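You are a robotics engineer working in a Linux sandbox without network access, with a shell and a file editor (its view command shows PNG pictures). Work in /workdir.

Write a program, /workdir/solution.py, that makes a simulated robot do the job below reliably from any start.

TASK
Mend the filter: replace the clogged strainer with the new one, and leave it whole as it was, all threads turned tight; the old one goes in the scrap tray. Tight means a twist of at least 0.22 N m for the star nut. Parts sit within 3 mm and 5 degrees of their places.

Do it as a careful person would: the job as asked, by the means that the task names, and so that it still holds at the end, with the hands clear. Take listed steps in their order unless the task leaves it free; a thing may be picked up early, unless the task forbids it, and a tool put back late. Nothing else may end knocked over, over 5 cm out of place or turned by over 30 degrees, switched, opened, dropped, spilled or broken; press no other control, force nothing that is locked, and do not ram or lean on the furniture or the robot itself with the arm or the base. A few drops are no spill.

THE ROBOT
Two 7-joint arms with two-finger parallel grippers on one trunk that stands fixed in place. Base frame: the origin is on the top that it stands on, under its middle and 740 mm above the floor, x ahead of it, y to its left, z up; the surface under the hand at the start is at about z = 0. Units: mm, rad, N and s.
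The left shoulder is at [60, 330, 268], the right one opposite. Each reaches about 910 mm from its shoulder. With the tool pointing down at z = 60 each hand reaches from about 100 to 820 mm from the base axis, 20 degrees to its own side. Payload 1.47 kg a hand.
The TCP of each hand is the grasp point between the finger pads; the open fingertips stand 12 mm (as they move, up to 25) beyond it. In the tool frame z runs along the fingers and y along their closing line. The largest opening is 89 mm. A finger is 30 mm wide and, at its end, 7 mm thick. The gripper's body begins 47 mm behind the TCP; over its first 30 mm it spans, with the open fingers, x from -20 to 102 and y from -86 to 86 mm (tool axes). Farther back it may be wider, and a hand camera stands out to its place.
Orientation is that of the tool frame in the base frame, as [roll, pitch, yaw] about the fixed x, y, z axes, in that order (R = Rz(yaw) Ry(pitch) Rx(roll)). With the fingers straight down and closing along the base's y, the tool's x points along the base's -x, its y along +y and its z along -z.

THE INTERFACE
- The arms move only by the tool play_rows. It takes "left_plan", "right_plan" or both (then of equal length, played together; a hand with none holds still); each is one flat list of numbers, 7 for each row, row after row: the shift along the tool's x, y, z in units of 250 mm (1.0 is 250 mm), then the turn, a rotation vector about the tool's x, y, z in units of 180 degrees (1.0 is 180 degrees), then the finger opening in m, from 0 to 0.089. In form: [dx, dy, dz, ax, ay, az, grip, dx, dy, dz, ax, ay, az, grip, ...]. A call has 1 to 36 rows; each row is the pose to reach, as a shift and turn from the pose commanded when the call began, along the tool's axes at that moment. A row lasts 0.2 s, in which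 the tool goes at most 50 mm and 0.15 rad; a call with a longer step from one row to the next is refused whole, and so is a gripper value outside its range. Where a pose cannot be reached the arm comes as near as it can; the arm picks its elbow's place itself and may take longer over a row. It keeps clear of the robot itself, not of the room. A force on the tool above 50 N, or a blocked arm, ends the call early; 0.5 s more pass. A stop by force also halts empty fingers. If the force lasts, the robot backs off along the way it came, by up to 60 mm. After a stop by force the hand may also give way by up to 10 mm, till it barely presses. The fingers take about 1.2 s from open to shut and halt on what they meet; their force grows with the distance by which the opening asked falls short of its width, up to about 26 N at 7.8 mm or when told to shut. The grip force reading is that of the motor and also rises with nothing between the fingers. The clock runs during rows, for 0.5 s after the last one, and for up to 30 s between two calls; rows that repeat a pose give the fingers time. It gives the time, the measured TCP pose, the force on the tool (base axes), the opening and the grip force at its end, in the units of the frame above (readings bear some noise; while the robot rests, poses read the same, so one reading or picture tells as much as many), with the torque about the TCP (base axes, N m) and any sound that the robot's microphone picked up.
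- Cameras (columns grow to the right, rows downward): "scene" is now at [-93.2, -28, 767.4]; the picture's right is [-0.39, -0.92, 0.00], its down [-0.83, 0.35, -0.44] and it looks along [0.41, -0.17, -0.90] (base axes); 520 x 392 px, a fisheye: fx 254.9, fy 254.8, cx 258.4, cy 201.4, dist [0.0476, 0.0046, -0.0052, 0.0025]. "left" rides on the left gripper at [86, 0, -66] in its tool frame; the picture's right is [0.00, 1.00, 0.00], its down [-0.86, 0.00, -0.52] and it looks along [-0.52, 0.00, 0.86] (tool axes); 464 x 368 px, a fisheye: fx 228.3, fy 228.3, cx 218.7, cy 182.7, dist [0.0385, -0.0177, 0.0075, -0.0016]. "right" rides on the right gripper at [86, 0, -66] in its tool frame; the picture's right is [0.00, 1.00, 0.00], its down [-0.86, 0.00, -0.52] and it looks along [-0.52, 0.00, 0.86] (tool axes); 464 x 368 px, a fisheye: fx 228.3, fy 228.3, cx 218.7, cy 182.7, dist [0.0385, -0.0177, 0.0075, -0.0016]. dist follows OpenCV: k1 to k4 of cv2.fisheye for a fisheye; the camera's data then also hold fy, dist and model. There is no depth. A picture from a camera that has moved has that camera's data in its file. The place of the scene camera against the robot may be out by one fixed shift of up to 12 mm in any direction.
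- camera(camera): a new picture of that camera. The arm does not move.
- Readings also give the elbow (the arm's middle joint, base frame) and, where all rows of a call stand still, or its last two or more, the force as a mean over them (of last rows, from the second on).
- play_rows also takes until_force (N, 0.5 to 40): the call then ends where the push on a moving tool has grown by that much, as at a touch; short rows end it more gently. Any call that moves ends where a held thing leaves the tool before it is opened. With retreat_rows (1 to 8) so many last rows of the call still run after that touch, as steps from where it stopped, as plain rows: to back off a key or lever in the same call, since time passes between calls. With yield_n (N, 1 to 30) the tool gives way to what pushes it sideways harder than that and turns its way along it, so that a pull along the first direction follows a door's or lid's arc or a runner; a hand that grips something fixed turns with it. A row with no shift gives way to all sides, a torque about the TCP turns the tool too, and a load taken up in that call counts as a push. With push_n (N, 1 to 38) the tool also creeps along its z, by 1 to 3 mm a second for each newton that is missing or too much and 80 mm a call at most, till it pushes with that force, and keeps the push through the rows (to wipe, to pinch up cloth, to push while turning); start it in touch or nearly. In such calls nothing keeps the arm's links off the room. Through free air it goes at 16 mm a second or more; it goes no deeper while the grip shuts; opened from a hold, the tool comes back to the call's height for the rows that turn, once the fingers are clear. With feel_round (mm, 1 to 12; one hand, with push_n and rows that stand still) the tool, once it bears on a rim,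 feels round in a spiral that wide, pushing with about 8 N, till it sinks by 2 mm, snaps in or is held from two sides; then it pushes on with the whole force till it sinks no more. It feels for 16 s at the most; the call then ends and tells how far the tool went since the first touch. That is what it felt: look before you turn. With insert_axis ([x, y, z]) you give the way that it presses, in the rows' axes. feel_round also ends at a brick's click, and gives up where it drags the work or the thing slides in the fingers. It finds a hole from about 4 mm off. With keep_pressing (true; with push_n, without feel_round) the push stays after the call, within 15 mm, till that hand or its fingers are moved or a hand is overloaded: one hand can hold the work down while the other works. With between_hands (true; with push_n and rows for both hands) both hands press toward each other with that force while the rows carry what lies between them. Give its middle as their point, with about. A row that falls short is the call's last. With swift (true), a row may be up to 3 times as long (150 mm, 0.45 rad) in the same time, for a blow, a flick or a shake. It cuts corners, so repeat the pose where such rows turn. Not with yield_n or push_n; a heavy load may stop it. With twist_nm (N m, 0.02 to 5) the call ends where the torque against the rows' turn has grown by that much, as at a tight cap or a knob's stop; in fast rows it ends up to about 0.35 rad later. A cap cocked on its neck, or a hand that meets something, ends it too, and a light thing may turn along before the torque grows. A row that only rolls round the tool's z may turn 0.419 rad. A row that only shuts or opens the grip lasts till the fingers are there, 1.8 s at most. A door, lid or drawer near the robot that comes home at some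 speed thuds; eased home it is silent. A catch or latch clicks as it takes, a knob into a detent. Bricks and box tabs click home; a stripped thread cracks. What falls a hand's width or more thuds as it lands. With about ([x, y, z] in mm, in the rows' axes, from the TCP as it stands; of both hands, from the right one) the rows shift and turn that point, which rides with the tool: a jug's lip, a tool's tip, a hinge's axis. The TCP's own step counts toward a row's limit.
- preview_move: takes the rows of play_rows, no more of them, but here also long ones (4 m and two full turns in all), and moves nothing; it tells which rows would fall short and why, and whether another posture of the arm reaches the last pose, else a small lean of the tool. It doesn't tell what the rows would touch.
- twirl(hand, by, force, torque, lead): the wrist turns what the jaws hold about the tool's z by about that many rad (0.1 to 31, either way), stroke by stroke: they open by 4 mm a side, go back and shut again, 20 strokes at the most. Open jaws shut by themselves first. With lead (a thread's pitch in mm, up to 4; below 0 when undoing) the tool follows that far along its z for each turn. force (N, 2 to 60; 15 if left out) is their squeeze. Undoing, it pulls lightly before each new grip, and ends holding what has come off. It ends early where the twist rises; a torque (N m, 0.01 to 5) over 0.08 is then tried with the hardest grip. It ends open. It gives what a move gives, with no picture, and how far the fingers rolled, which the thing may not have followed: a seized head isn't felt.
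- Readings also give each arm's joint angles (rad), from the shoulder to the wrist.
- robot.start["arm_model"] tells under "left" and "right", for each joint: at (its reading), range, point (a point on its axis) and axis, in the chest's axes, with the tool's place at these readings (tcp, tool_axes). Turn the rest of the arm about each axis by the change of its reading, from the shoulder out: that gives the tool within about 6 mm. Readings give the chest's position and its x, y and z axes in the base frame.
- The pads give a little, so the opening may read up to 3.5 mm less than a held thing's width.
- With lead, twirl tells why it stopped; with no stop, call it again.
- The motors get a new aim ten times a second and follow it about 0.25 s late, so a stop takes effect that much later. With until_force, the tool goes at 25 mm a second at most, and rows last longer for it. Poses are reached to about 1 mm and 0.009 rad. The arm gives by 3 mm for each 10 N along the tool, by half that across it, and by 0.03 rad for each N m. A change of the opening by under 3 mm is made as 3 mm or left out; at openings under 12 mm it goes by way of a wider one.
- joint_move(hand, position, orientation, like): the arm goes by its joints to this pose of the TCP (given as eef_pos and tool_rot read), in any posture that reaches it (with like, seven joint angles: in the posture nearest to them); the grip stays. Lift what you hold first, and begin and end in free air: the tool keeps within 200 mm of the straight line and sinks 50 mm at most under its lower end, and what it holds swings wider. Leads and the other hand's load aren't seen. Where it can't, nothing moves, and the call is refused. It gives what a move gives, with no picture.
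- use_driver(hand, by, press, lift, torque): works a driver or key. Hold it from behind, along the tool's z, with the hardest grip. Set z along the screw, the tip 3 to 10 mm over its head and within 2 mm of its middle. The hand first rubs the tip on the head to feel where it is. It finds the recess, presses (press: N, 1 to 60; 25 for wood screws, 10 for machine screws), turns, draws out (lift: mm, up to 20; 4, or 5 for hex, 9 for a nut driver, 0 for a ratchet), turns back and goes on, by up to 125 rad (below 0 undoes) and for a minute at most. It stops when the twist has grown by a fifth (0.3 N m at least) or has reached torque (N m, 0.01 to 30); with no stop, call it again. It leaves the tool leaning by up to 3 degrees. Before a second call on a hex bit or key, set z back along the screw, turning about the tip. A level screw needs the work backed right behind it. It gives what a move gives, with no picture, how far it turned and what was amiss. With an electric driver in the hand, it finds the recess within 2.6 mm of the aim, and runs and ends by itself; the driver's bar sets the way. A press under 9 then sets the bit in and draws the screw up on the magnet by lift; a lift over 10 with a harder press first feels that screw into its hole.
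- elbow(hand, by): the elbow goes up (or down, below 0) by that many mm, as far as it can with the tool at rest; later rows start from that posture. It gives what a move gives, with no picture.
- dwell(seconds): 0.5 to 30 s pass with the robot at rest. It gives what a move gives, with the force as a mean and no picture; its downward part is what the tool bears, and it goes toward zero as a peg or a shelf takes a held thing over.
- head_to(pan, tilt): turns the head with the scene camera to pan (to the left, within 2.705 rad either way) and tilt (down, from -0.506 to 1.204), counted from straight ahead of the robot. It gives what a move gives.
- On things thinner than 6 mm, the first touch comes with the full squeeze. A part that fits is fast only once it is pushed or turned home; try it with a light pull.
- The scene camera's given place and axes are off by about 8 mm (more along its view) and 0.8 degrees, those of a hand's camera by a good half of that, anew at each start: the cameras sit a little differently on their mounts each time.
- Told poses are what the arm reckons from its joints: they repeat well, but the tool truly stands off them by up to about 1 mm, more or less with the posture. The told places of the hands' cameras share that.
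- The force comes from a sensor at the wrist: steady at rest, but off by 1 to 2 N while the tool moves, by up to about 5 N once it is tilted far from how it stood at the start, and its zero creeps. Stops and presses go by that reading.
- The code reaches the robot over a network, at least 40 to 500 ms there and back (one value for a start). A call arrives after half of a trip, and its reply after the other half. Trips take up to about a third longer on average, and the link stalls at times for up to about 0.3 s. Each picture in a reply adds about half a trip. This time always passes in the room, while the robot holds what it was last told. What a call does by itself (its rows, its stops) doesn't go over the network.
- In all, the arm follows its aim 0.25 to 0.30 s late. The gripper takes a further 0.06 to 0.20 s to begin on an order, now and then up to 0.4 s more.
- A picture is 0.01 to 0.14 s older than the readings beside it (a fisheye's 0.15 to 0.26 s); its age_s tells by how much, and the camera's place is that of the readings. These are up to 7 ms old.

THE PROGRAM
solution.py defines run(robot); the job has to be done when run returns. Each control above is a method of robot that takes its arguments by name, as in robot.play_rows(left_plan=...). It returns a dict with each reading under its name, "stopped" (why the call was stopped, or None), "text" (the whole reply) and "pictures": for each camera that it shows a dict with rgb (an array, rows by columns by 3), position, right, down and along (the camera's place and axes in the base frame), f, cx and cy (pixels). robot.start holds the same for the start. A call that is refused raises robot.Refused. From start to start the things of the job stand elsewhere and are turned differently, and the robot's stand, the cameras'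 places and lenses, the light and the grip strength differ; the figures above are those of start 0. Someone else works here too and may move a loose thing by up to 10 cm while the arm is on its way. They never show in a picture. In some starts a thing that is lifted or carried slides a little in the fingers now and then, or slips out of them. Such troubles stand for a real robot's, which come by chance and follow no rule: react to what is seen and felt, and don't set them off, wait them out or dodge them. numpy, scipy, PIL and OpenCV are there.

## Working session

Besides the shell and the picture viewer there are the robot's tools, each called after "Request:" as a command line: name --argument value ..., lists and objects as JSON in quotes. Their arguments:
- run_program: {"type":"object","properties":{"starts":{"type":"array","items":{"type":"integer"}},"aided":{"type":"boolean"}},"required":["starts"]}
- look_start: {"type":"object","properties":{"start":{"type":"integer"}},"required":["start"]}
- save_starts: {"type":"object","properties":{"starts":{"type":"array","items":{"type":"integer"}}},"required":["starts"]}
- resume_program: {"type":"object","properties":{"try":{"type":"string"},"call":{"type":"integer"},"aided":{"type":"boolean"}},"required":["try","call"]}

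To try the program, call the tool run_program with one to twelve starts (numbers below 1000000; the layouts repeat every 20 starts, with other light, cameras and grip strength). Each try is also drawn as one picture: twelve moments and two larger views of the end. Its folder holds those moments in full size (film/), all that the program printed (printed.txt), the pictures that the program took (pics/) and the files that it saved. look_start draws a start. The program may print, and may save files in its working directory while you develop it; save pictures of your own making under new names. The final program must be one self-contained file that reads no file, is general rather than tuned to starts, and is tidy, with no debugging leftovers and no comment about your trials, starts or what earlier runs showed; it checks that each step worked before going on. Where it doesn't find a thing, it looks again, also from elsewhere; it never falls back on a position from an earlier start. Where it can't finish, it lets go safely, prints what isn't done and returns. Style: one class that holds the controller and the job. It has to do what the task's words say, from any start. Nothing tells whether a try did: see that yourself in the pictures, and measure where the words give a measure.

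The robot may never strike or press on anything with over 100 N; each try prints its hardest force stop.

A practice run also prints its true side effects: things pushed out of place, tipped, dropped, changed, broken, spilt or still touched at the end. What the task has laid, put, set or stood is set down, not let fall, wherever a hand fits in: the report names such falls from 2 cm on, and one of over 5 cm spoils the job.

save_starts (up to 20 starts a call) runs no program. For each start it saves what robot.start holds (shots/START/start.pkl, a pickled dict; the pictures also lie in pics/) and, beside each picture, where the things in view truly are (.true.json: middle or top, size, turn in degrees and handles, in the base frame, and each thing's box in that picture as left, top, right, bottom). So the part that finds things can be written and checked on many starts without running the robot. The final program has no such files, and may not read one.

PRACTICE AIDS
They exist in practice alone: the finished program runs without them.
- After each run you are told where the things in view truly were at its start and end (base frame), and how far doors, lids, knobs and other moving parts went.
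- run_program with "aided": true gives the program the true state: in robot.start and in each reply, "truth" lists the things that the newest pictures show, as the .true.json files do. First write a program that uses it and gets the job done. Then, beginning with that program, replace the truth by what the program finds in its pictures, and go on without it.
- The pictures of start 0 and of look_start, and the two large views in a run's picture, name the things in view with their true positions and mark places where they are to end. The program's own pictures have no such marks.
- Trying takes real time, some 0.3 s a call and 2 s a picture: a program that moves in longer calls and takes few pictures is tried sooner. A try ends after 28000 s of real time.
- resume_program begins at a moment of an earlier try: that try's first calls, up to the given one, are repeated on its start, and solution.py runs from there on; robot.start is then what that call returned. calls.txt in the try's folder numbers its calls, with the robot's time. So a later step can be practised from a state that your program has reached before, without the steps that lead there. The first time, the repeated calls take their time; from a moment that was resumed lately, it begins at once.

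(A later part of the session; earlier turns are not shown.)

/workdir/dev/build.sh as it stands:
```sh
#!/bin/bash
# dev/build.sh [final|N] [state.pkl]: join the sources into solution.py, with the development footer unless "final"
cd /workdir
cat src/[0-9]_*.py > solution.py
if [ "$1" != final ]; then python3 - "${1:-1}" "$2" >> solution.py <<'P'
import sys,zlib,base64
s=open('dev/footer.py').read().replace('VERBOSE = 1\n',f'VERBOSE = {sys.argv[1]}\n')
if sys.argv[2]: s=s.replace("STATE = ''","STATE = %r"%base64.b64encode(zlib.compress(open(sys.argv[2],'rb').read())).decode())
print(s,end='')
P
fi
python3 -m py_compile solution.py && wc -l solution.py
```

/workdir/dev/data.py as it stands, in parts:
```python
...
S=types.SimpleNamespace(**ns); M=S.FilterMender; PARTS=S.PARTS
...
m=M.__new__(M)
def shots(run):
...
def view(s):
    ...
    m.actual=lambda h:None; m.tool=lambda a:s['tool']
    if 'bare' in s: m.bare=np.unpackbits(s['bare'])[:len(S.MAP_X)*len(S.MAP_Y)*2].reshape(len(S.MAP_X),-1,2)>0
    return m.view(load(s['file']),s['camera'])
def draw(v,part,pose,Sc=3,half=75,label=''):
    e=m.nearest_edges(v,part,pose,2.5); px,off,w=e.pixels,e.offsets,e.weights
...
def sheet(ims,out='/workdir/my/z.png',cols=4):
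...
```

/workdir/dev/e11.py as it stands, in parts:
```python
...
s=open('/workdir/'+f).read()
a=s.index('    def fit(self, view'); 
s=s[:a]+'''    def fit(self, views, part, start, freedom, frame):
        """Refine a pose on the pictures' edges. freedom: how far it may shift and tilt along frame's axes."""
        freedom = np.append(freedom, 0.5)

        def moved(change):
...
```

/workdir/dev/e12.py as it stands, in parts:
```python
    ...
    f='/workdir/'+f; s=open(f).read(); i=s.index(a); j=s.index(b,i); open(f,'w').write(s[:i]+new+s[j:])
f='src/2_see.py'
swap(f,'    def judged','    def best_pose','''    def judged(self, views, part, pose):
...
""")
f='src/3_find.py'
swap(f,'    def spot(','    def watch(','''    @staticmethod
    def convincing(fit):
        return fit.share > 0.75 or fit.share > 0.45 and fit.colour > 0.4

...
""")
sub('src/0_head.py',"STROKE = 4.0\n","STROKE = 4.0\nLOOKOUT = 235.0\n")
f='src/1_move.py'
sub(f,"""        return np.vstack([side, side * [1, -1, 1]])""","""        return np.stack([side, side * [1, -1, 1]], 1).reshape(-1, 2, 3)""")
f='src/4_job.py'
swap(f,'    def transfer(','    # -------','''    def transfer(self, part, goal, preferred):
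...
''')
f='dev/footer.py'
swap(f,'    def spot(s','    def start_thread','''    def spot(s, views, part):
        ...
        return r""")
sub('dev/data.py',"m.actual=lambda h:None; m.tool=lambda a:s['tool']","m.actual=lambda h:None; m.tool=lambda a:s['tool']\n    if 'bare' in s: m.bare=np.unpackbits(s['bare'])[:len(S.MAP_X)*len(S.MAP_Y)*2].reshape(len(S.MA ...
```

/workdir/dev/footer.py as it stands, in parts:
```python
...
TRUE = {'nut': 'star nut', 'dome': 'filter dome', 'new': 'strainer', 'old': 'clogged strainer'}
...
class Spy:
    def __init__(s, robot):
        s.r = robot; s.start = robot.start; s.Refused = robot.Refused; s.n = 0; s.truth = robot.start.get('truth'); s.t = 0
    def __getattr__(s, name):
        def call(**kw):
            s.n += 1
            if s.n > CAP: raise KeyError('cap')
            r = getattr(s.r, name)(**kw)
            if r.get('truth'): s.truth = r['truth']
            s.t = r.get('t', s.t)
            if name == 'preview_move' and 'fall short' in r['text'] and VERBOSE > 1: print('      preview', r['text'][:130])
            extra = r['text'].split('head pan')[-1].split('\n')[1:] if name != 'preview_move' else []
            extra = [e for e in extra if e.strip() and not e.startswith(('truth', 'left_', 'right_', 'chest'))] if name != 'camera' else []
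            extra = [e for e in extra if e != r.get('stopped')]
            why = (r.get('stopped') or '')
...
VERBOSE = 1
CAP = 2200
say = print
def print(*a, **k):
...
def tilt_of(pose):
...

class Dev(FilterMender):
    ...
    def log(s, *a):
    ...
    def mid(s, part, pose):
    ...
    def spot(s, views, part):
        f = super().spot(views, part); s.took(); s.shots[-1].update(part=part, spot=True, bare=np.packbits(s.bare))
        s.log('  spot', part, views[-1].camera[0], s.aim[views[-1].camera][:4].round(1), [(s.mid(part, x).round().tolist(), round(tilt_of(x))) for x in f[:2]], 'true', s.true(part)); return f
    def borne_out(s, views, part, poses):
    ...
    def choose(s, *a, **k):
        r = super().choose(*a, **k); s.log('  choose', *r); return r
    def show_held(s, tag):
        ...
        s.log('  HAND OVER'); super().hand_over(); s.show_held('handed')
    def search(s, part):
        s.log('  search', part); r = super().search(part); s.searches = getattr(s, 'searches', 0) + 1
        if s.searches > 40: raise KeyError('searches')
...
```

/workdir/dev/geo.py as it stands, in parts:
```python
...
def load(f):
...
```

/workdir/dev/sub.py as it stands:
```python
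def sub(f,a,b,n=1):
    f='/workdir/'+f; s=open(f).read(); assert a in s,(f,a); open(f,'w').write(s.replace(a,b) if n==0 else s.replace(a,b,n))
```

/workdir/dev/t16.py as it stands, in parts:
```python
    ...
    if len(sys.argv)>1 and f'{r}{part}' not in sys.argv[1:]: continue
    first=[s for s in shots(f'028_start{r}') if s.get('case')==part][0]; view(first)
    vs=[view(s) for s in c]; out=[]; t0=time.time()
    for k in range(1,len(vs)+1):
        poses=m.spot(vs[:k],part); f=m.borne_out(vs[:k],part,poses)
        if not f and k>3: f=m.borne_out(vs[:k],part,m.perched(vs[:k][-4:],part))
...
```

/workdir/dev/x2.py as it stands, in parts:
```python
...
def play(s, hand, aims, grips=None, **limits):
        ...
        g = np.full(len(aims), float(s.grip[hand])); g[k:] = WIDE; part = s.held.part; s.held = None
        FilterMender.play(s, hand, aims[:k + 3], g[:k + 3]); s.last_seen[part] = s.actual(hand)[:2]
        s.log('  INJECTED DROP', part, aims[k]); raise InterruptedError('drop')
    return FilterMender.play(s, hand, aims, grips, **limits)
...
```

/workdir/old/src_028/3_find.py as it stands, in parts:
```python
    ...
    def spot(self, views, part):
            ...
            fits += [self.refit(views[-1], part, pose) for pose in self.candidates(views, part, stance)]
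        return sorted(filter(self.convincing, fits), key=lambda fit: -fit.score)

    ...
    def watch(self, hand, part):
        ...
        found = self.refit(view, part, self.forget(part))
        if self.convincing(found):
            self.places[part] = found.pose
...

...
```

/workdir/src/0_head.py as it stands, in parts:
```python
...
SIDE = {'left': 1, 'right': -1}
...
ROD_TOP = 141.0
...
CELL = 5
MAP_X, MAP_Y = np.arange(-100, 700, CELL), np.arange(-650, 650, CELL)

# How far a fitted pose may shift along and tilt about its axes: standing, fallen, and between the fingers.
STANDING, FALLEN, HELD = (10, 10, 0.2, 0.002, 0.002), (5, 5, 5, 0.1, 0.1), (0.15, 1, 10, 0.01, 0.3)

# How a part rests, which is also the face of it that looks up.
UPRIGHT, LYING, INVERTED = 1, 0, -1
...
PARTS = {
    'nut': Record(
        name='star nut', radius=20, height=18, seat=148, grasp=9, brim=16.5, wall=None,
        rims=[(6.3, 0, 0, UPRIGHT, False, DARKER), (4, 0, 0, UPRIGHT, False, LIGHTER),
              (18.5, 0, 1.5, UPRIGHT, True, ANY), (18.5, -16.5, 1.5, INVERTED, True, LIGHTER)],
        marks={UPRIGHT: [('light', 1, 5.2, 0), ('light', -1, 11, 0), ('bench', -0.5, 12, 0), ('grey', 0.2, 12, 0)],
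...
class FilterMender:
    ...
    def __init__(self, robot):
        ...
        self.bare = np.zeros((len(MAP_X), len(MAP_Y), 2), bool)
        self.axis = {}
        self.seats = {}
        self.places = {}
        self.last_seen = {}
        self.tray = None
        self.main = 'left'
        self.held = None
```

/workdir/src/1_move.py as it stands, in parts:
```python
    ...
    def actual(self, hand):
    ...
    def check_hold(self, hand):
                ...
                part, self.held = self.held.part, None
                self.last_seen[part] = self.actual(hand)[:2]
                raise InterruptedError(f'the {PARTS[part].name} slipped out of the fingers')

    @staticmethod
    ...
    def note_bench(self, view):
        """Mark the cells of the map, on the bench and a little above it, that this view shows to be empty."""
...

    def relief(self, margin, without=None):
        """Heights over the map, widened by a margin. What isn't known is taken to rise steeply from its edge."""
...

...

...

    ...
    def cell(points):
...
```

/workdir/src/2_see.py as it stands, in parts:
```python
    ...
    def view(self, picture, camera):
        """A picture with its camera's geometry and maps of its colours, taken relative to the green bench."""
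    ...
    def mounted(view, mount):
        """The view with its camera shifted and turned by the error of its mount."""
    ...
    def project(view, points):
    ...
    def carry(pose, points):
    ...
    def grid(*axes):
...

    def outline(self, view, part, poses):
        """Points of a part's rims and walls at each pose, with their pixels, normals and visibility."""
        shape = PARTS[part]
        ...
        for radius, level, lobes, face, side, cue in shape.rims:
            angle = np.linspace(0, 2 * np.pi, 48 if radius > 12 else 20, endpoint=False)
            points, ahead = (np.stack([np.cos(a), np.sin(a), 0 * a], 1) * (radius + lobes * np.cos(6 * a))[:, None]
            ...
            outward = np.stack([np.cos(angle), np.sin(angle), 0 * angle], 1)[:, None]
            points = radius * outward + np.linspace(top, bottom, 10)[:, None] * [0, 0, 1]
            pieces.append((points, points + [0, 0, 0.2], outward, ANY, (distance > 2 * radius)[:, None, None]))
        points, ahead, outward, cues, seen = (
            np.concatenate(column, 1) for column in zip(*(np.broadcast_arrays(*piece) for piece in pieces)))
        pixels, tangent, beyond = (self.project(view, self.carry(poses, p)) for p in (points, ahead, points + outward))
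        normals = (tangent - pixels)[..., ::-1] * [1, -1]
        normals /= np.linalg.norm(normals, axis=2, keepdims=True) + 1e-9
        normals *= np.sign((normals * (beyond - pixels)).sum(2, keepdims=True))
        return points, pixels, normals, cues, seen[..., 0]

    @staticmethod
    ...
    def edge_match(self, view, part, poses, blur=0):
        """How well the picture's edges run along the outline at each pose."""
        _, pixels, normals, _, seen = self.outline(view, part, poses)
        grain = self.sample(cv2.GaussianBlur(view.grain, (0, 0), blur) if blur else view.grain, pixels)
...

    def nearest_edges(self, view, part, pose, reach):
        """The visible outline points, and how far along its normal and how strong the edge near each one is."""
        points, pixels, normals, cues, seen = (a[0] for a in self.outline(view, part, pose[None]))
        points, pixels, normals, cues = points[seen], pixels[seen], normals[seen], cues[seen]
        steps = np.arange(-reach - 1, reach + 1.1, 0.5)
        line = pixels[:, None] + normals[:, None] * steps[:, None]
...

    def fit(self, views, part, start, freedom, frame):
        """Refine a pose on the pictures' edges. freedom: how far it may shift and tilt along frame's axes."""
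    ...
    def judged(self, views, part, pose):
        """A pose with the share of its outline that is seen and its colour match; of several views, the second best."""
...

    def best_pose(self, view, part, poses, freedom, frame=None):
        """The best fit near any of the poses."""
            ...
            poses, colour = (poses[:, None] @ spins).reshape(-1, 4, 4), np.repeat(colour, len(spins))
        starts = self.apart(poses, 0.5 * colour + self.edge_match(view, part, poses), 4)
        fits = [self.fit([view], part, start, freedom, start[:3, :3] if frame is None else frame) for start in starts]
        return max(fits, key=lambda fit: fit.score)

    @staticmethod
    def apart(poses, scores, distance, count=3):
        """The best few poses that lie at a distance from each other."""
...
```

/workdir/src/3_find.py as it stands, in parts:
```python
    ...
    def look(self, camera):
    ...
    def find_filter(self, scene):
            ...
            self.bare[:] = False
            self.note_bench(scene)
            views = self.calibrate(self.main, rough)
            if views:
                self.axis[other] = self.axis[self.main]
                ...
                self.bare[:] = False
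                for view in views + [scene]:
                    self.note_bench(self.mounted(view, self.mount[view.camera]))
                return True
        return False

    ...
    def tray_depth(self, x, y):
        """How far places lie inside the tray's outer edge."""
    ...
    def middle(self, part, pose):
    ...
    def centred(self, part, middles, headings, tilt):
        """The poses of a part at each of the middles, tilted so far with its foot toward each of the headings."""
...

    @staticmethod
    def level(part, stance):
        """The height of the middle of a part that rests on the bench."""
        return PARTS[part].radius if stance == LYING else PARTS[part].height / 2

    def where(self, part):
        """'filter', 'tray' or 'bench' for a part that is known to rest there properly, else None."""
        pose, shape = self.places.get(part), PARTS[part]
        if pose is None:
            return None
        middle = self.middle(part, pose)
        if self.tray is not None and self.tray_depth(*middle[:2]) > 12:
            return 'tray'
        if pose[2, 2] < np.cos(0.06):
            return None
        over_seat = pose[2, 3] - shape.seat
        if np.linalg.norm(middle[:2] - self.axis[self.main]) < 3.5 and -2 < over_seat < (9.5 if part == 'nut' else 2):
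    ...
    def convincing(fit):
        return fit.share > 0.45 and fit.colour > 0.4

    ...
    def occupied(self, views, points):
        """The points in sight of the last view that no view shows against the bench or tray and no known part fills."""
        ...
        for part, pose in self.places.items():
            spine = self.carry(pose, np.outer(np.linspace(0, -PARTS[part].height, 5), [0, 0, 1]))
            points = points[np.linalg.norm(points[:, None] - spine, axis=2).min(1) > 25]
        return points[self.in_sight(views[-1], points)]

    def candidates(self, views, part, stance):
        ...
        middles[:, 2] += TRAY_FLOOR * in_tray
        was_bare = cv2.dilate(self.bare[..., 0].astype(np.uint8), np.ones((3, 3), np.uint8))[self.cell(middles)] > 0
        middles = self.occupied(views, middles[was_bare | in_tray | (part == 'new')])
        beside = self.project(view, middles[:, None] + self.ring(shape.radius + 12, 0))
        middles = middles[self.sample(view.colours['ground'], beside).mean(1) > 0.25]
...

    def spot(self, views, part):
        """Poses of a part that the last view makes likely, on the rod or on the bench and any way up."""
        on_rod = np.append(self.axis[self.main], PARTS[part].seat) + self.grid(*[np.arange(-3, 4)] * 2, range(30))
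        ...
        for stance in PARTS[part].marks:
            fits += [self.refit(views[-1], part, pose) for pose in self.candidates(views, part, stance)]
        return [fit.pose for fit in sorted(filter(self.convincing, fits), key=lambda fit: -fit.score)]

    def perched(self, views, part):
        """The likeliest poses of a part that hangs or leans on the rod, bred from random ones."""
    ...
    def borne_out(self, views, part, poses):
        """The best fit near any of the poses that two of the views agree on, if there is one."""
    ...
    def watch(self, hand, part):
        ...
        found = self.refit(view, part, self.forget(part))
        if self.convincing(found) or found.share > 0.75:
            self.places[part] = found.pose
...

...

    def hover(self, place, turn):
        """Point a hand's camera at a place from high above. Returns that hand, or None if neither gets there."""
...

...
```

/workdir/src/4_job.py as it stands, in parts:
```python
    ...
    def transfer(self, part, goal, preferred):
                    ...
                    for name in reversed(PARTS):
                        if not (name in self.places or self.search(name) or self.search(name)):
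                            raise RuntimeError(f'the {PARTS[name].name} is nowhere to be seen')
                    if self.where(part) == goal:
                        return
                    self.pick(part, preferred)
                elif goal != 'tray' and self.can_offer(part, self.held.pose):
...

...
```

View /workdir/my/z.png

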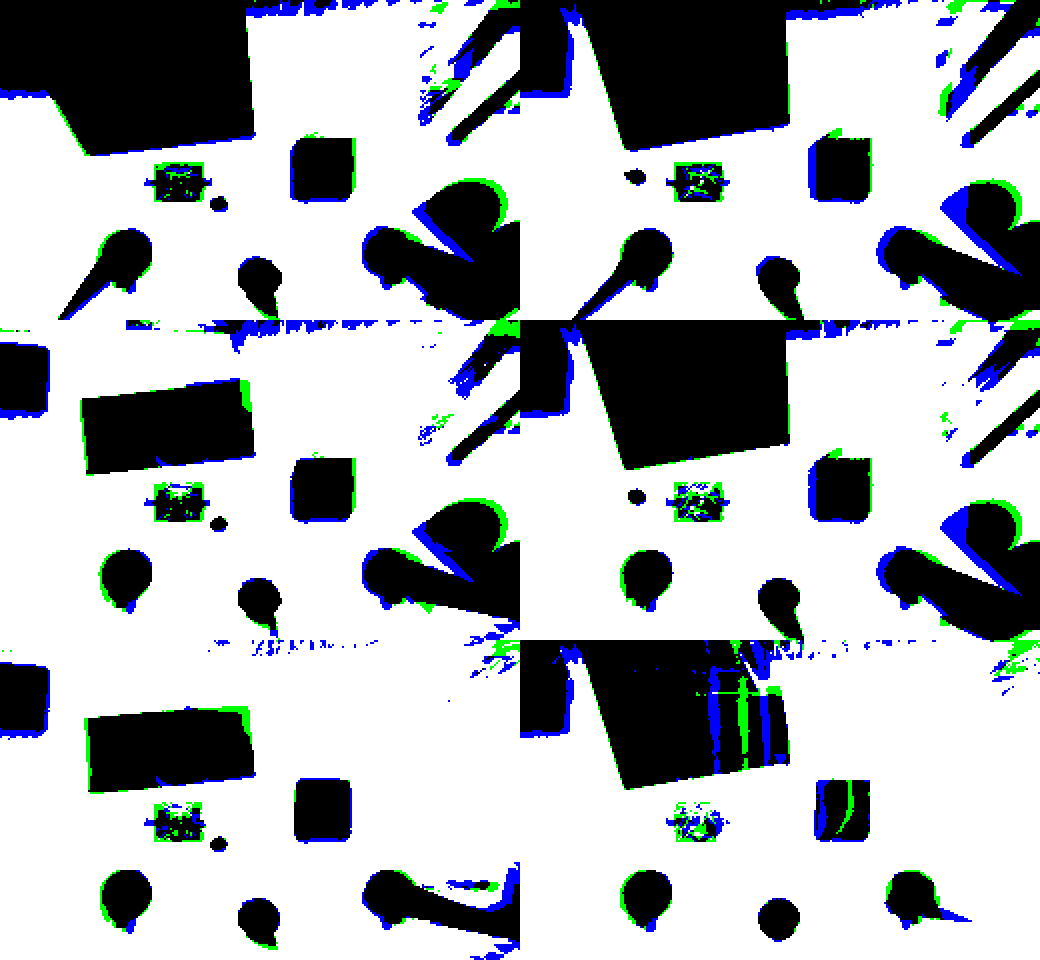

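```bash
cd /workdir/dev && cat >> sub.py <<'E'
def swap(f,a,b,new):
    f='/workdir/'+f; s=open(f).read(); i=s.index(a); j=s.index(b,i); open(f,'w').write(s[:i]+new+s[j:])
E
cat > e13.py <<'E'
from sub import *
f='src/0_head.py'
sub(f,"""# How far a fitted pose may shift along and tilt about its axes: standing, fallen, and between the fingers.
STANDING, FALLEN, HELD = (10, 10, 0.2, 0.002, 0.002), (5, 5, 5, 0.1, 0.1), (0.15, 1, 10, 0.01, 0.3)
""","""# How far a fitted pose may shift along and tilt about its axes: on its end, on its side, askew, between the fingers.
ON_END, ON_SIDE = (10, 10, 0.2, 0.002, 0.002), (0.3, 5, 5, 0.1, 0.01)
ASKEW, HELD = (5, 5, 5, 0.1, 0.1), (0.15, 1, 10, 0.01, 0.3)
""")
sub(f,"""        self.axis = {}
""","""        self.fixtures = np.zeros(self.bare.shape[:2])
        self.axis = {}
""")
sub(f,"""        self.last_seen = {}
""","""        self.last_seen = {}
        self.slipped = set()
""")
f='src/1_move.py'
swap(f,'    def relief(','    @staticmethod\n    def boxes','''    def covered(self):
        return cv2.medianBlur((~self.bare.all(2)).astype(np.uint8), 3)

    @staticmethod
    def within(place, radius):
        return np.hypot(MAP_X[:, None] - place[0], MAP_Y - place[1]) <= radius

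    def note_fixtures(self):
        """Keep the heights of the filter's body, and of big things behind it, which rise steeply from their front."""
        axis, covered = self.axis[self.main], self.covered()
        near = self.within(axis, 95)
        behind = covered * (~near & (MAP_X[:, None] > axis[0]))
        big = cv2.morphologyEx(behind, cv2.MORPH_OPEN, np.ones((15, 15), np.uint8))
        self.fixtures = np.minimum(2.8 * CELL * big.cumsum(0), 270)
        self.fixtures[near & (cv2.morphologyEx(covered, cv2.MORPH_CLOSE, np.ones((3, 3), np.uint8)) > 0)] = 38
        self.fixtures[self.within(axis, 40)] = 46

    def relief(self, margin, without=None):
        """Heights over the map, widened by a margin. What isn't known is taken to rise steeply from its edge."""
        if not self.axis:
            return np.full(self.fixtures.shape, 270.0)
        axis = self.axis[self.main]
        heights = np.minimum(2.8 * CELL * cv2.distanceTransform(self.covered(), cv2.DIST_L2, 5), 270)
        heights[self.within(axis, 95)] = 0
        for part, pose in self.places.items():
            heights[self.within(pose[:3, 3], PARTS[part].radius + 25) & (heights < 75)] = 0
        heights = np.maximum(heights, self.fixtures)
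        if self.tray is not None:
            depth = self.tray_depth(MAP_X[:, None], MAP_Y)
            heights[depth > -25] = 0
            heights[abs(depth - 4) < 5] = 36
        for part in self.places.keys() - {without}:
            shape, pose = PARTS[part], self.places[part]
            for point in self.spine(part, pose):
                top = point[2] + shape.radius * np.hypot(*pose[:2, 2])
                heights = np.maximum(heights, top * self.within(point, shape.radius))
        if without is None or self.where(without) != 'filter':
            heights = np.maximum(heights, ROD_TOP * self.within(axis, 7))
        size = 2 * round(margin / CELL) + 1
        return cv2.dilate(heights, cv2.getStructuringElement(cv2.MORPH_ELLIPSE, (size, size)))

    def spine(self, part, pose):
        return self.carry(pose, np.outer(np.linspace(0, -PARTS[part].height, 6), [0, 0, 1]))

''')
sub(f,"""                self.last_seen[part] = self.actual(hand)[:2]
""","""                self.last_seen[part] = self.actual(hand)[:2]
                self.slipped.add(part)
""")
f='src/2_see.py'
swap(f,'        points, ahead, outward, cues, seen = (\n','    @staticmethod\n    def stance','''        points, ahead, outward, cues, seen = (
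            np.concatenate(column, 1) for column in zip(*(np.broadcast_arrays(*piece) for piece in pieces)))
        pixels, tangent = (self.project(view, self.carry(poses, p)) for p in (points, ahead))
        normals = (tangent - pixels)[..., ::-1] * [1, -1]
        normals /= np.hypot(normals[..., :1], normals[..., 1:]) + 1e-9
        return points, pixels, normals, outward, cues, seen[..., 0]

''')
sub(f,'''    def outline(self, view, part, poses):
        """Points of a part's rims and walls at each pose, with their pixels, normals and visibility."""''','''    def outline(self, view, part, poses, stride=1):
        """Points of a part's rims and walls at each pose, with their pixels, normals, colour changes and visibility."""''')
sub(f,"48 if radius > 12 else 20, endpoint=False)","48 if radius > 12 else 20, endpoint=False)[::stride]")
sub(f,"np.linspace(top, bottom, 10)[:, None]","np.linspace(top, bottom, 10)[::stride, None]")
sub(f,"        _, pixels, normals, _, seen = self.outline(view, part, poses)","        _, pixels, normals, *_, seen = self.outline(view, part, poses, 2)")
sub(f,"""        points, pixels, normals, cues, seen = (a[0] for a in self.outline(view, part, pose[None]))
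        points, pixels, normals, cues = points[seen], pixels[seen], normals[seen], cues[seen]
""","""        *columns, seen = self.outline(view, part, pose[None])
        points, pixels, normals, outward, cues = (column[seen] for column in columns)
        beyond = self.project(view, self.carry(pose, points + outward)) - pixels
        normals *= np.sign((normals * beyond).sum(1, keepdims=True))
""")
sub(f,"def best_pose(self, view, part, poses, freedom, frame=None):","def best_pose(self, view, part, poses, freedom, frame=None, starts=3):")
sub(f,"""        starts = self.apart(poses, 0.5 * colour + self.edge_match(view, part, poses), 4)
        fits = [self.fit([view], part, start, freedom, start[:3, :3] if frame is None else frame) for start in starts]
""","""        fits = [self.fit([view], part, start, freedom, start[:3, :3] if frame is None else frame)
                for start in self.apart(poses, 0.5 * colour + self.edge_match(view, part, poses), 4, starts)]
""")
f='src/3_find.py'
swap(f,'    @staticmethod\n    def freedom','    @staticmethod\n    def convincing','''    @staticmethod
    def freedom(pose):
        return ON_END if abs(pose[2, 2]) > 0.995 else ON_SIDE if abs(pose[2, 2]) < 0.1 else ASKEW

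    def refit(self, view, part, pose, quick=False):
        """The best fit of a resting part near a pose, which may have had its ends the wrong way round."""
        freedom, fits = self.freedom(pose), []
        tilt = np.arccos(np.round(pose[2, 2]) if freedom is ON_END else pose[2, 2])
        headings = np.arctan2(-pose[1, 2], -pose[0, 2]) + 0.07 * (np.zeros(1) if freedom is ON_END else np.arange(-3, 4))
        middles = self.middle(part, pose) + self.grid(*[np.arange(-3, 4, 1.5) if quick else np.arange(-6, 7)] * 2, [0])
        for flip in (0, np.pi) if INVERTED in PARTS[part].marks else (0,):
            poses = self.centred(part, middles, headings + flip, abs(flip - tilt))
            fits.append(self.best_pose(view, part, poses, freedom, starts=1 if quick else 3))
        return fits[0] if fits[0].score > fits[-1].score - 0.05 else fits[-1]

''')
sub(f,"""            spine = self.carry(pose, np.outer(np.linspace(0, -PARTS[part].height, 5), [0, 0, 1]))
            points = points[np.linalg.norm(points[:, None] - spine, axis=2).min(1) > 25]""","""            points = points[np.linalg.norm(points[:, None] - self.spine(part, pose), axis=2).min(1) > 25]""")
sub(f,"""        was_bare = cv2.dilate(self.bare[..., 0].astype(np.uint8), np.ones((3, 3), np.uint8))[self.cell(middles)] > 0
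        middles = self.occupied(views, middles[was_bare | in_tray | (part == 'new')])
""","""        was_free = (self.bare[..., 0] | (part == 'new')) & (self.fixtures == 0)
        middles = self.occupied(views, middles[was_free[self.cell(middles)] | in_tray])
""")
sub(f,"fits += [self.refit(views[-1], part, pose) for pose","fits += [self.refit(views[-1], part, pose, True) for pose")
sub(f,"""            self.note_bench(scene)
""","""            self.note_bench(scene)
            self.note_fixtures()
""")
sub(f,"""                    self.note_bench(self.mounted(view, self.mount[view.camera]))
""","""                    self.note_bench(self.mounted(view, self.mount[view.camera]))
                self.note_fixtures()
""")
sub('dev/data.py',"m.bare=np.unpackbits(s['bare'])[:len(S.MAP_X)*len(S.MAP_Y)*2].reshape(len(S.MAP_X),-1,2)>0","m.bare=np.unpackbits(s['bare'])[:len(S.MAP_X)*len(S.MAP_Y)*2].reshape(len(S.MAP_X),-1,2)>0\ndef fixtures(sh):\n    view([s for s in sh if 'bare' in s][0]); m.note_fixtures()")
E
python3 e13.py && cat > t19.py <<'E'
from data import *
ims=[]
for run in ('029_start25','029_start26','029_start27','029_start28','028_start21','028_start20'):
    sh=shots(run); fixtures(sh); 
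    im=np.dstack([m.relief(0).clip(0,255),m.fixtures.clip(0,255),(m.fixtures>0)*120]).astype(np.uint8)
    ims.append(cv2.resize(im[::-1,::-1],None,fx=2,fy=2,interpolation=cv2.INTER_NEAREST))
sheet(ims,cols=2)
E
python3 t19.py
```

```text
Traceback (most recent call last):
  File "/workdir/dev/t19.py", line 4, in <module>
    sh=shots(run); fixtures(sh);
                   ~~~~~~~~^^^^
  File "/workdir/dev/data.py", line 24, in fixtures
    return m.view(load(s['file']),s['camera'])
                       ^
NameError: name 's' is not defined. Did you mean: 'S'?
```

View /workdir/my/z.png

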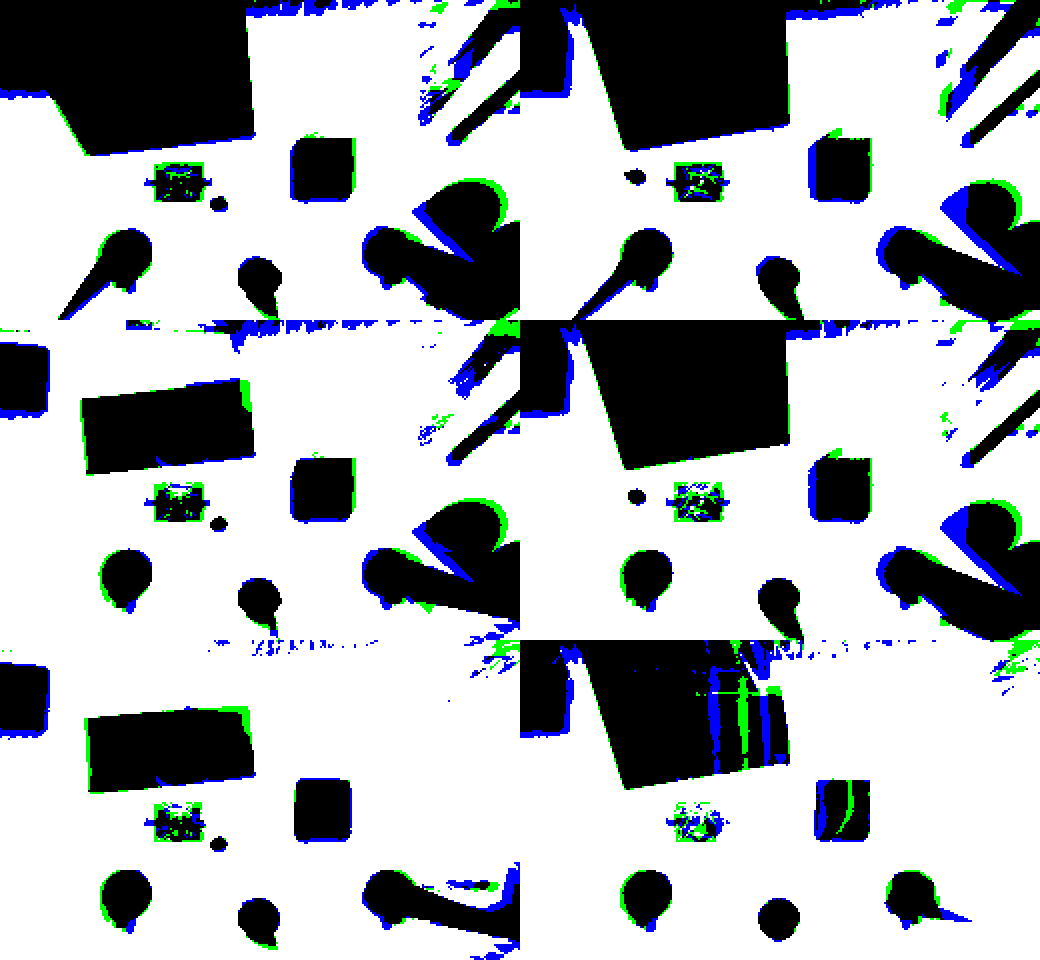

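```bash
cd /workdir/dev && python3 - <<'E'
from sub import *
sub('dev/data.py',"""def fixtures(sh):
    view([s for s in sh if 'bare' in s][0]); m.note_fixtures()
    return m.view(load(s['file']),s['camera'])
""","""    return m.view(load(s['file']),s['camera'])
def fixtures(sh):
    view([s for s in sh if 'bare' in s][0]); m.note_fixtures()
""")
swap('src/1_move.py',"        near = self.within(axis, 95)\n","    def relief(","""        behind = ~self.within(axis, 70) & (MAP_X[:, None] > axis[0]) & (self.tray_depth(MAP_X[:, None], MAP_Y) < -25)
        big = cv2.morphologyEx(covered * behind, cv2.MORPH_OPEN, np.ones((15, 15), np.uint8))
        body = self.within(axis, 95) * cv2.morphologyEx(covered, cv2.MORPH_CLOSE, np.ones((3, 3), np.uint8))
        self.fixtures = np.max([np.minimum(2.8 * CELL * big.cumsum(0), 270), 38 * body, 46 * self.within(axis, 40)], 0)

""")
E
python3 t19.py && echo ok
```

```text
ok
```

View /workdir/my/z.png

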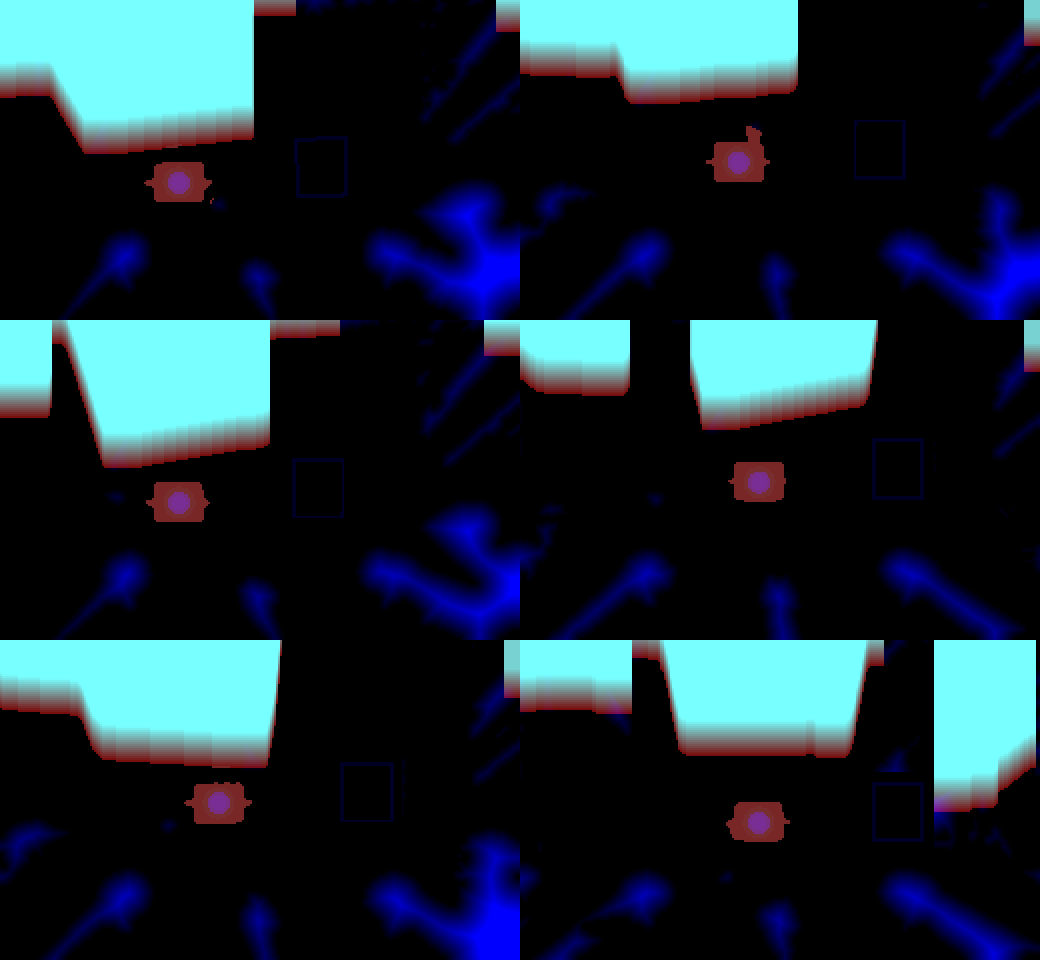

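```bash
cd /workdir/dev && python3 - <<'E'
from sub import *
swap('src/1_move.py',"    def note_fixtures","    def relief(",'''    def note_fixtures(self):
        """Keep the heights of the filter's body and of the leaflet behind it, which rises steeply from its front."""
        axis, covered = self.axis[self.main], self.covered()
        behind = ~self.within(axis, 70) & (MAP_X[:, None] > axis[0]) & (self.tray_depth(MAP_X[:, None], MAP_Y) < -25)
        big = cv2.morphologyEx(covered * behind, cv2.MORPH_OPEN, np.ones((15, 15), np.uint8))
        labels = cv2.connectedComponents(big)[1]
        leaflet = big * np.isin(labels, labels[:, abs(MAP_Y - axis[1]) < 150])
        body = self.within(axis, 95) * cv2.morphologyEx(covered, cv2.MORPH_CLOSE, np.ones((3, 3), np.uint8))
        self.fixtures = np.max([2.8 * CELL * leaflet.cumsum(0), 38 * body, 46 * self.within(axis, 40)], 0).clip(0, 270)

''')
f='src/3_find.py'
sub(f,"was_free = (self.bare[..., 0] | (part == 'new')) & (self.fixtures == 0)","was_free = self.fixtures < 40 if part == 'new' else self.bare[..., 0] & (self.fixtures == 0)")
sub(f,"for view in views + [scene]:","for view in views + [scene, self.look('scene')]:")
E
cat > t20.py <<'E'
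from data import *
import time
# replay the searches of a run: every spot view, with the views before it in the same search
run,part=sys.argv[1:3]; lo,hi=map(int,sys.argv[3:5])
sh=shots(run); fixtures(sh); vs=[]
for s in sh:
    if not(s.get('spot') and s['part']==part and lo<=s['n']<=hi): continue
    vs=vs[-4:]+[view(s)]; t0=time.time(); poses=m.spot(vs,part); f=m.borne_out(vs,part,poses); t=s['true'].get(part)
    d=lambda p:'%s t%.0f'%(m.middle(part,p).round(),np.degrees(np.arccos(p[2,2])))
    j=lambda p:'%.2f/%.2f'%(m.judged(vs[-1:],part,p).share,m.judged(vs[-1:],part,p).colour)
    print(s['n'],t and (t['centre'],t['tilt']),[d(p)+' '+j(p) for p in poses[:3]],f and 'FOUND %s %.2f/%.2f'%(d(f.pose),f.share,f.colour),'%.1fs'%(time.time()-t0),flush=True)
E
(python3 t20.py 029_start27 nut 125 215 > /tmp/a.txt & (python3 t20.py 029_start28 nut 126 135; python3 t20.py 029_start28 dome 215 290) > /tmp/b.txt; wait); cat /tmp/a.txt /tmp/b.txt | sed 's/  */ /g; s/\.0\b//g; s/\. / /g; s/\.\]/]/g; s/\[ /[/g' | cut -c1-190
```

```text
129 ([-75, 127, 9], 0) ['[290 411 9] t180 0.50/1.16', '[275 400 9] t180 0.49/0.53', '[283 415 9] t180 0.48/0.43'] None 2.2s
133 ([-75, 127, 9], 0) [] None 1.8s
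137 ([-75, 127, 9], 0) ['[190 228 20] t89 0.48/0.73', '[275 393 9] t180 0.47/0.45'] None 2.3s
141 ([-75, 127, 9], 0) ['[-48 125 9] t180 0.49/0.81', '[-58 126 20] t90 0.57/0.62', '[-59 126 20] t90 0.55/0.61'] None 2.8s
149 ([-75, 127, 9], 0) ['[197 235 9] t180 0.45/0.79', '[192 219 21] t92 0.50/0.63'] None 2.9s
153 ([-75, 127, 9], 0) ['[226 267 20] t90 0.56/0.74'] None 2.0s
157 ([-75, 127, 9], 0) [] None 2.0s
161 ([-75, 127, 9], 0) ['[34 32 20] t90 0.52/0.60', '[13 47 19] t90 0.52/0.55', '[195 233 9] t180 0.47/0.58'] None 2.0s
165 ([-75, 127, 9], 0) ['[-64 124 20] t90 0.82/0.64', '[-64 124 20] t90 0.82/0.64', '[-62 123 9] t180 0.49/0.51'] None 2.1s
169 ([-75, 127, 9], 0) [] None 1.9s
173 ([-75, 127, 9], 0) ['[273 408 9] t180 0.52/1.32', '[269 395 9] t180 0.54/0.63', '[269 395 9] t180 0.54/0.62'] None 2.5s
188 ([-75, 127, 9], 0) ['[191 233 21] t90 0.55/0.55'] None 1.9s
192 ([-75, 127, 9], 0) [] None 2.3s
196 ([-75, 127, 9], 0) ['[-48 126 9] t180 0.58/0.84', '[-59 126 20] t90 0.60/0.64', '[-59 126 20] t90 0.60/0.64'] None 2.4s
204 ([-75, 127, 9], 0) [] None 1.8s
208 ([-75, 127, 9], 0) ['[-66 123 21] t92 0.71/0.70', '[-66 123 20] t92 0.69/0.70', '[-64 125 20] t90 0.51/0.65'] None 2.6s
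212 ([-75, 127, 9], 0) ['[-74 125 9] t0 0.91/0.64', '[-74 125 9] t0 0.91/0.64'] FOUND [-75 125 9] t0 0.97/0.66 2.5s
130 ([149, 142, 9], 180) ['[151 140 9] t180 0.73/1.02', '[151 140 9] t180 0.70/1.02', '[148 136 20] t90 0.57/0.82'] None 2.3s
134 ([149, 142, 9], 180) ['[151 140 9] t180 0.75/0.95', '[151 140 9] t180 0.75/0.95', '[148 136 20] t90 0.55/0.81'] FOUND [151 140 9] t180 0.72/1.02 2.7s
219 ([284, 58, 104], 19) [] None 2.8s
223 ([284, 58, 104], 19) [] None 2.6s
227 ([284, 58, 104], 19) [] None 2.6s
231 ([284, 58, 104], 19) ['[52 -28 45] t0 0.48/0.77', '[291 52 82] t1 0.47/0.76'] None 2.5s
235 ([284, 58, 104], 19) ['[289 48 93] t2 0.48/0.61'] None 2.5s
239 ([284, 58, 104], 19) ['[292 49 112] t2 0.46/0.85'] None 2.6s
243 ([284, 58, 104], 19) ['[290 52 81] t1 0.57/0.76', '[48 41 28] t90 0.54/0.79'] None 2.4s
247 ([284, 58, 104], 19) [] None 2.5s
251 ([284, 58, 104], 19) ['[290 49 85] t3 0.45/0.51'] None 2.3s
255 ([284, 58, 104], 19) ['[292 52 86] t2 0.48/0.65'] None 2.4s
260 ([284, 58, 104], 19) ['[239 65 28] t90 0.54/0.87', '[239 65 28] t90 0.54/0.87', '[291 52 82] t3 0.55/0.77'] None 2.2s
265 ([284, 58, 104], 19) [] None 2.3s
269 ([284, 58, 104], 19) [] None 2.0s
273 ([284, 58, 104], 19) ['[292 50 86] t1 0.51/0.76'] None 1.9s
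277 ([284, 58, 104], 19) [] None 1.6s
286 ([284, 58, 104], 19) ['[294 50 89] t1 0.54/0.73', '[298 320 28] t90 0.47/0.64'] None 1.9s
```

```bash
cd /workdir/dev && python3 - <<'E'
from sub import *
f='src/3_find.py'
swap(f,"    def search(","    def hover(",'''    def search(self, part, promising):
        """Look for a part, first where it was last and then all over the bench, and at each find from other sides."""
        axis = self.axis[self.main]
        hint, views, followed = self.last_seen.get(part, axis), [], [axis]
        places = [hint, *self.grid((220, 350, 480), (100, 280, -100, -280)), *self.grid([300], (470, -470))]
        stops = [(place, 0) for place in places if self.fixtures[self.cell(place)] < 100]
        stops += [(place, turn) for place in self.grid([100], (130, -130)) for turn in (0, 2.8)]
        stops += [(axis, turn) for turn in (1.3, 2.6, 3.9, 5.2)]
        stops.sort(key=lambda stop: np.linalg.norm(stop[0] - hint))
        while stops:
            place, turn = stops.pop(0)
            hand = self.hover(place, turn)
            if not hand:
                continue
            views = views[-4:] + [self.look(hand)]
            self.note_bench(views[-1])
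            fits = self.spot(views, part)
            found = self.borne_out(views, part, [fit.pose for fit in fits])
            if not found and place is axis and turn > 2:
                found = self.borne_out(views, part, self.perched(views[-4:], part))
            if found:
                self.places[part] = found.pose
                return True
            for fit in fits[::-1]:
                place = self.middle(part, fit.pose)[:2]
                if fit.share > promising and np.linalg.norm(place - followed, axis=1).min() > 25:
                    followed.append(place)
                    stops[:0] = [(place, turn) for turn in (0.9, 2.2, 3.5)]
        return False

''')
sub(f,'"""Poses of a part that the last view makes likely, on the rod or on the bench and any way up."""','"""Fits of a part in the last view, best first: on the rod or on the bench, and any way up."""')
sub(f,"return [fit.pose for fit in sorted(filter(self.convincing, fits), key=lambda fit: -fit.score)]","return sorted(filter(self.convincing, fits), key=lambda fit: -fit.score)")
f='src/4_job.py'
sub(f,"self.search(name) or self.search(name)):","self.search(name, 0.6) or self.search(name, 0.5)):")
sub(f,"""                    if self.where(part) == goal:
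                        return
""","""                    if self.where(part) == goal and not (goal == 'tray' and part in self.slipped):
                        return
                    self.slipped.discard(part)
""")
f='dev/footer.py'
sub(f,"[(s.mid(part, x).round().tolist(), round(tilt_of(x))) for x in f[:2]]","[(s.mid(part, x.pose).round().tolist(), round(tilt_of(x.pose)), round(float(x.share), 2)) for x in f[:2]]")
sub(f,"def search(s, part):\n        s.log('  search', part); r = super().search(part);","def search(s, part, p):\n        if any(t['centre'][2] < -100 for t in s.robot.truth or [] if t['name'] in TRUE.values()): raise KeyError('on the floor')\n        s.log('  search', part, p); r = super().search(part, p);")
sub(f,"s.log('  choose', *r); return r","s.log('  choose', *r, 'elbows', s.readings['left_elbow'], s.readings['right_elbow']); return r")
sub(f,"            s.t = r.get('t', s.t)\n","            s.t = r.get('t', s.t)\n            for h in SIDE:\n                e = r.get(h + '_elbow')\n                if e is not None and e[2] < getattr(s, 'low' , 330): s.low = e[2] - 20; print(f'   #{s.n} LOW ELBOW', h, e, r[h + '_eef_pos'])\n")
sub(f,"s.n = 0; s.truth","s.n = 0; s.low = 330; s.truth")
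sub(f,"getattr(s, 'low' , 330)","s.low")
sub('dev/x2.py',"s.last_seen[part] = s.actual(hand)[:2]\n","s.last_seen[part] = s.actual(hand)[:2]; s.slipped.add(part)\n")
for t in ('t16','t20'):
    sub(f'dev/{t}.py',"poses=m.spot(vs[:k],part)" if t=='t16' else "poses=m.spot(vs,part)","poses=[x.pose for x in m.spot(vs[:k],part)]" if t=='t16' else "poses=[x.pose for x in m.spot(vs,part)]")
sub('dev/t16.py',"view(first)","view(first); m.note_fixtures()")
E
(python3 t16.py 15nut 15dome 15new 15old 17nut 17dome 18dome 18old 20nut 20dome 20old 21nut > /tmp/a.txt &  python3 t16.py 21dome 21new 21old 22nut 22dome 22new 22old 23nut 24nut 24dome 24old 16dome > /tmp/b.txt; wait); cat /tmp/a.txt /tmp/b.txt | sed 's/\[[0-9, ]*\]F/F/g' | cut -c1-170; cd ..; grep -v "  spot\|  bias\|  watch.*) true\|  held\|then {\|  search" runs/029_start28/log.txt | sed 's/  */ /g; s/\[ /[/g; s/ \]/]/g; s/RECOVER.*/RECOVER/' | cut -c1-130 | tail -n 24
```

```text
15 nut [121. 137.] 9.0 0 | [3, 3] F2/t0/0.85/0.51 F2/t0/0.92/0.42 F1/t0/0.92/0.43 F1/t0/0.93/0.57 16s
15 dome [-38.  87.] 31.0 94 | [2, 2] F2/t92/0.60/0.75 [] F1/t92/0.85/0.75 F1/t93/0.86/0.75 16s
15 new [-103.   11.] 19.0 90 | [1, 1] F1/t90/0.60/0.81 F1/t90/0.70/0.69 F1/t90/0.78/0.99 F1/t90/0.80/1.00 13s
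15 old [-157. -183.] 19.0 90 | [1, 1] [378] F1/t90/0.82/1.13 F1/t90/0.81/1.13 F1/t90/0.80/1.19 11s
17 nut [-143.  -30.] 9.0 180 | [2, 2] F2/t180/0.70/0.84 F2/t180/0.76/0.95 F2/t180/0.83/0.74 F2/t180/0.83/0.74 19s
17 dome [30. -5.] 138.0 47 | [59, 111] [116] [] F0/t47/0.84/0.50 F0/t47/0.84/0.68 29s
18 dome [135. 167.] 28.0 90 | [] [220] F5/t90/0.58/0.60 [220, 418] F2/t90/0.65/0.94 21s
18 old [77. 96.] 19.0 90 | [2, 2] F1/t90/0.61/0.75 F1/t90/0.86/0.95 F1/t89/0.88/0.85 F1/t89/0.86/0.85 11s
20 nut [146.  94.] 9.0 0 | [1, 1] F1/t0/0.89/0.41 F3/t180/0.67/0.36 F1/t0/0.95/0.45 F1/t0/0.93/0.45 14s
20 dome [ 39. 119.] 28.0 90 | [2, 2] [229, 229] F2/t89/0.62/0.94 F1/t89/0.69/0.92 F2/t89/0.74/0.93 14s
20 old [-70. 258.] 19.0 90 | [1, 1] [1, 0] [] F0/t90/0.76/1.11 [286] 12s
21 nut [82. 17.] 19.0 90 | [179] [163, 157] [2, 2] [13, 8] F1/t89/0.70/0.60 14s
16 dome [-11.  19.] 133.0 38 | [57, 120] [115, 50] [55, 280] F1/t38/0.91/0.93 F1/t38/0.90/0.90 29s
21 dome [   8. -113.] 28.0 90 | [2, 2] F2/t89/0.82/1.00 F1/t90/0.78/0.98 F1/t90/0.79/0.98 F1/t89/0.84/1.00 17s
21 new [-72. 134.] 19.0 90 | [3, 7] [] F2/t91/0.73/0.67 F2/t91/0.75/0.66 F2/t91/0.77/0.79 13s
21 old [  37. -108.] 18.0 90 | [3, 2] [2, 18] F2/t90/0.79/1.03 F1/t90/0.87/1.20 F1/t90/0.87/1.20 12s
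22 nut [-80.  27.] 9.0 0 | [1, 1] F0/t0/0.93/0.47 [109, 109] F1/t0/0.82/0.66 F1/t0/0.86/0.63 16s
22 dome [116. -35.] 28.0 90 | [1, 28] F1/t90/0.61/0.74 F0/t90/0.78/0.83 F1/t89/0.83/0.84 F1/t89/0.82/0.85 17s
22 new [119.  51.] 19.0 90 | [0, 10] F1/t90/0.59/0.91 F1/t90/0.59/0.88 F1/t90/0.57/0.85 F1/t89/0.76/1.00 13s
22 old [ 139. -144.] 19.0 90 | [29] [0, 1] F0/t90/0.62/1.12 F0/t90/0.69/1.18 F1/t90/0.68/1.18 10s
23 nut [ 5. 10.] 146.0 31 | [140, 140] [148, 155] [] F1/t30/0.91/0.54 F0/t30/0.91/0.53 21s
24 nut [ 159. -244.] 9.0 0 | [547, 14] F1/t0/0.90/0.35 [] [434, 434] [] 17s
24 dome [98.  4.] 28.0 90 | [1, 1] [1, 27] F1/t89/0.73/1.00 F1/t89/0.82/1.00 F1/t89/0.80/1.00 11s
24 old [  62. -119.] 19.0 90 | [1, 1] F1/t90/0.88/0.62 F1/t89/0.79/1.15 F1/t90/0.84/1.11 F1/t90/0.84/1.11 8s
#547 t=1208 FOUND nut [354.1 -111. 9.] 0.0 0.89 0.6 true (353 -110 9 t0 y58)
#548 t=1208 choose right [167.69 -43.57 38.95 -1.24 0. 0.]
#561 t=1236 hold dome [-47.71 -0.54 10.56] [-57.29 -0.8] mid [167.58 -45.8 27.98] true (167 -45 28 t90 y19) gap 56.0 27.8 F [-0.44
#562 t=1239 HAND OVER
#578 t=1275 handed dome [0.95 0.98 -5.98] [0.23 -0.6] mid [348.88 83.35 304.69] true (350 83 305 t0 y150) gap 56.0 28.0 F [-0.9 -0
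#580 t=1282 choose left [292.53 47.99 233.01 0. -0. 0.]
#592 t=1303 TRANSFER nut filter left
#593 t=1303 choose left [354.13 -110.95 27. 0. 0. -0.]
#608 t=1324 hold nut [0.08 -0.97 8.96] [0.13 -0.1] mid [355.5 -111.88 9.24] true (353 -111 9 t1 y58) gap 39.5 27.8 F [-0.66 -0.2 -
#610 t=1327 choose left [290.11 49.12 175.96 1.57 -0. 0.]
 #612 t=1331.5 stopped: | heard: thud
#612 t=1332 INJECTED DROP nut [317.4 -17.53 179.47 0.92 -0. -0.]
Trying again: drop.
#612 t=1332 RECOVER
#624 t=1354 FOUND nut [377.1 -45.7 9.1] 0.0 0.93 0.43 true (375 -45 9 t0 y60)
#625 t=1354 choose left [377.08 -45.66 27.06 0.52 0. -0.]
#638 t=1379 hold nut [-0.07 -0.32 9.43] [-0.1 0.21] mid [377.23 -45.7 9.17] true (375 -46 9 t0 y60) gap 40.0 27.3 F [-0.77 -0.54 -
#640 t=1382 choose left [290.71 48.93 176.43 1.57 0. 0.]
#652 t=1400 thread False True (290 50 146 t0 y74)
#656 t=1404 TIGHTEN
 #678 t=1493.8 stopped: stopped in row 5 (left hand): the torque grew by the amount asked; the commanded pose is now the measured 
#701 t=1518 wring 0.360 22 (290 50 139 t0 y112) (290 50 139 t0 y90) 28.5
The filter is mended.
#707 t=1529 END {'nut': '(290 50 139 t0 y90)', 'dome': '(291 49 85 t0 y60)', 'new': '(290 50 76 t0 y-17)', 'old': '(325 -294 23 t9
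```

```bash
cd /workdir/dev && python3 - <<'E'
from sub import *
f='src/3_find.py'
sub(f,"return fit.share > 0.45 and fit.colour > 0.4","return fit.share > 0.75 or fit.share > 0.45 and fit.colour > 0.4")
sub(f,"if self.convincing(found) or found.share > 0.75:","if self.convincing(found):")
sub('dev/footer.py',"CAP = 2200","CAP = 1300")
E
cd /workdir && dev/build.sh 1 && cat dev/x2.py >> solution.py && python3 -m py_compile solution.py
```

```text
1366 solution.py
```

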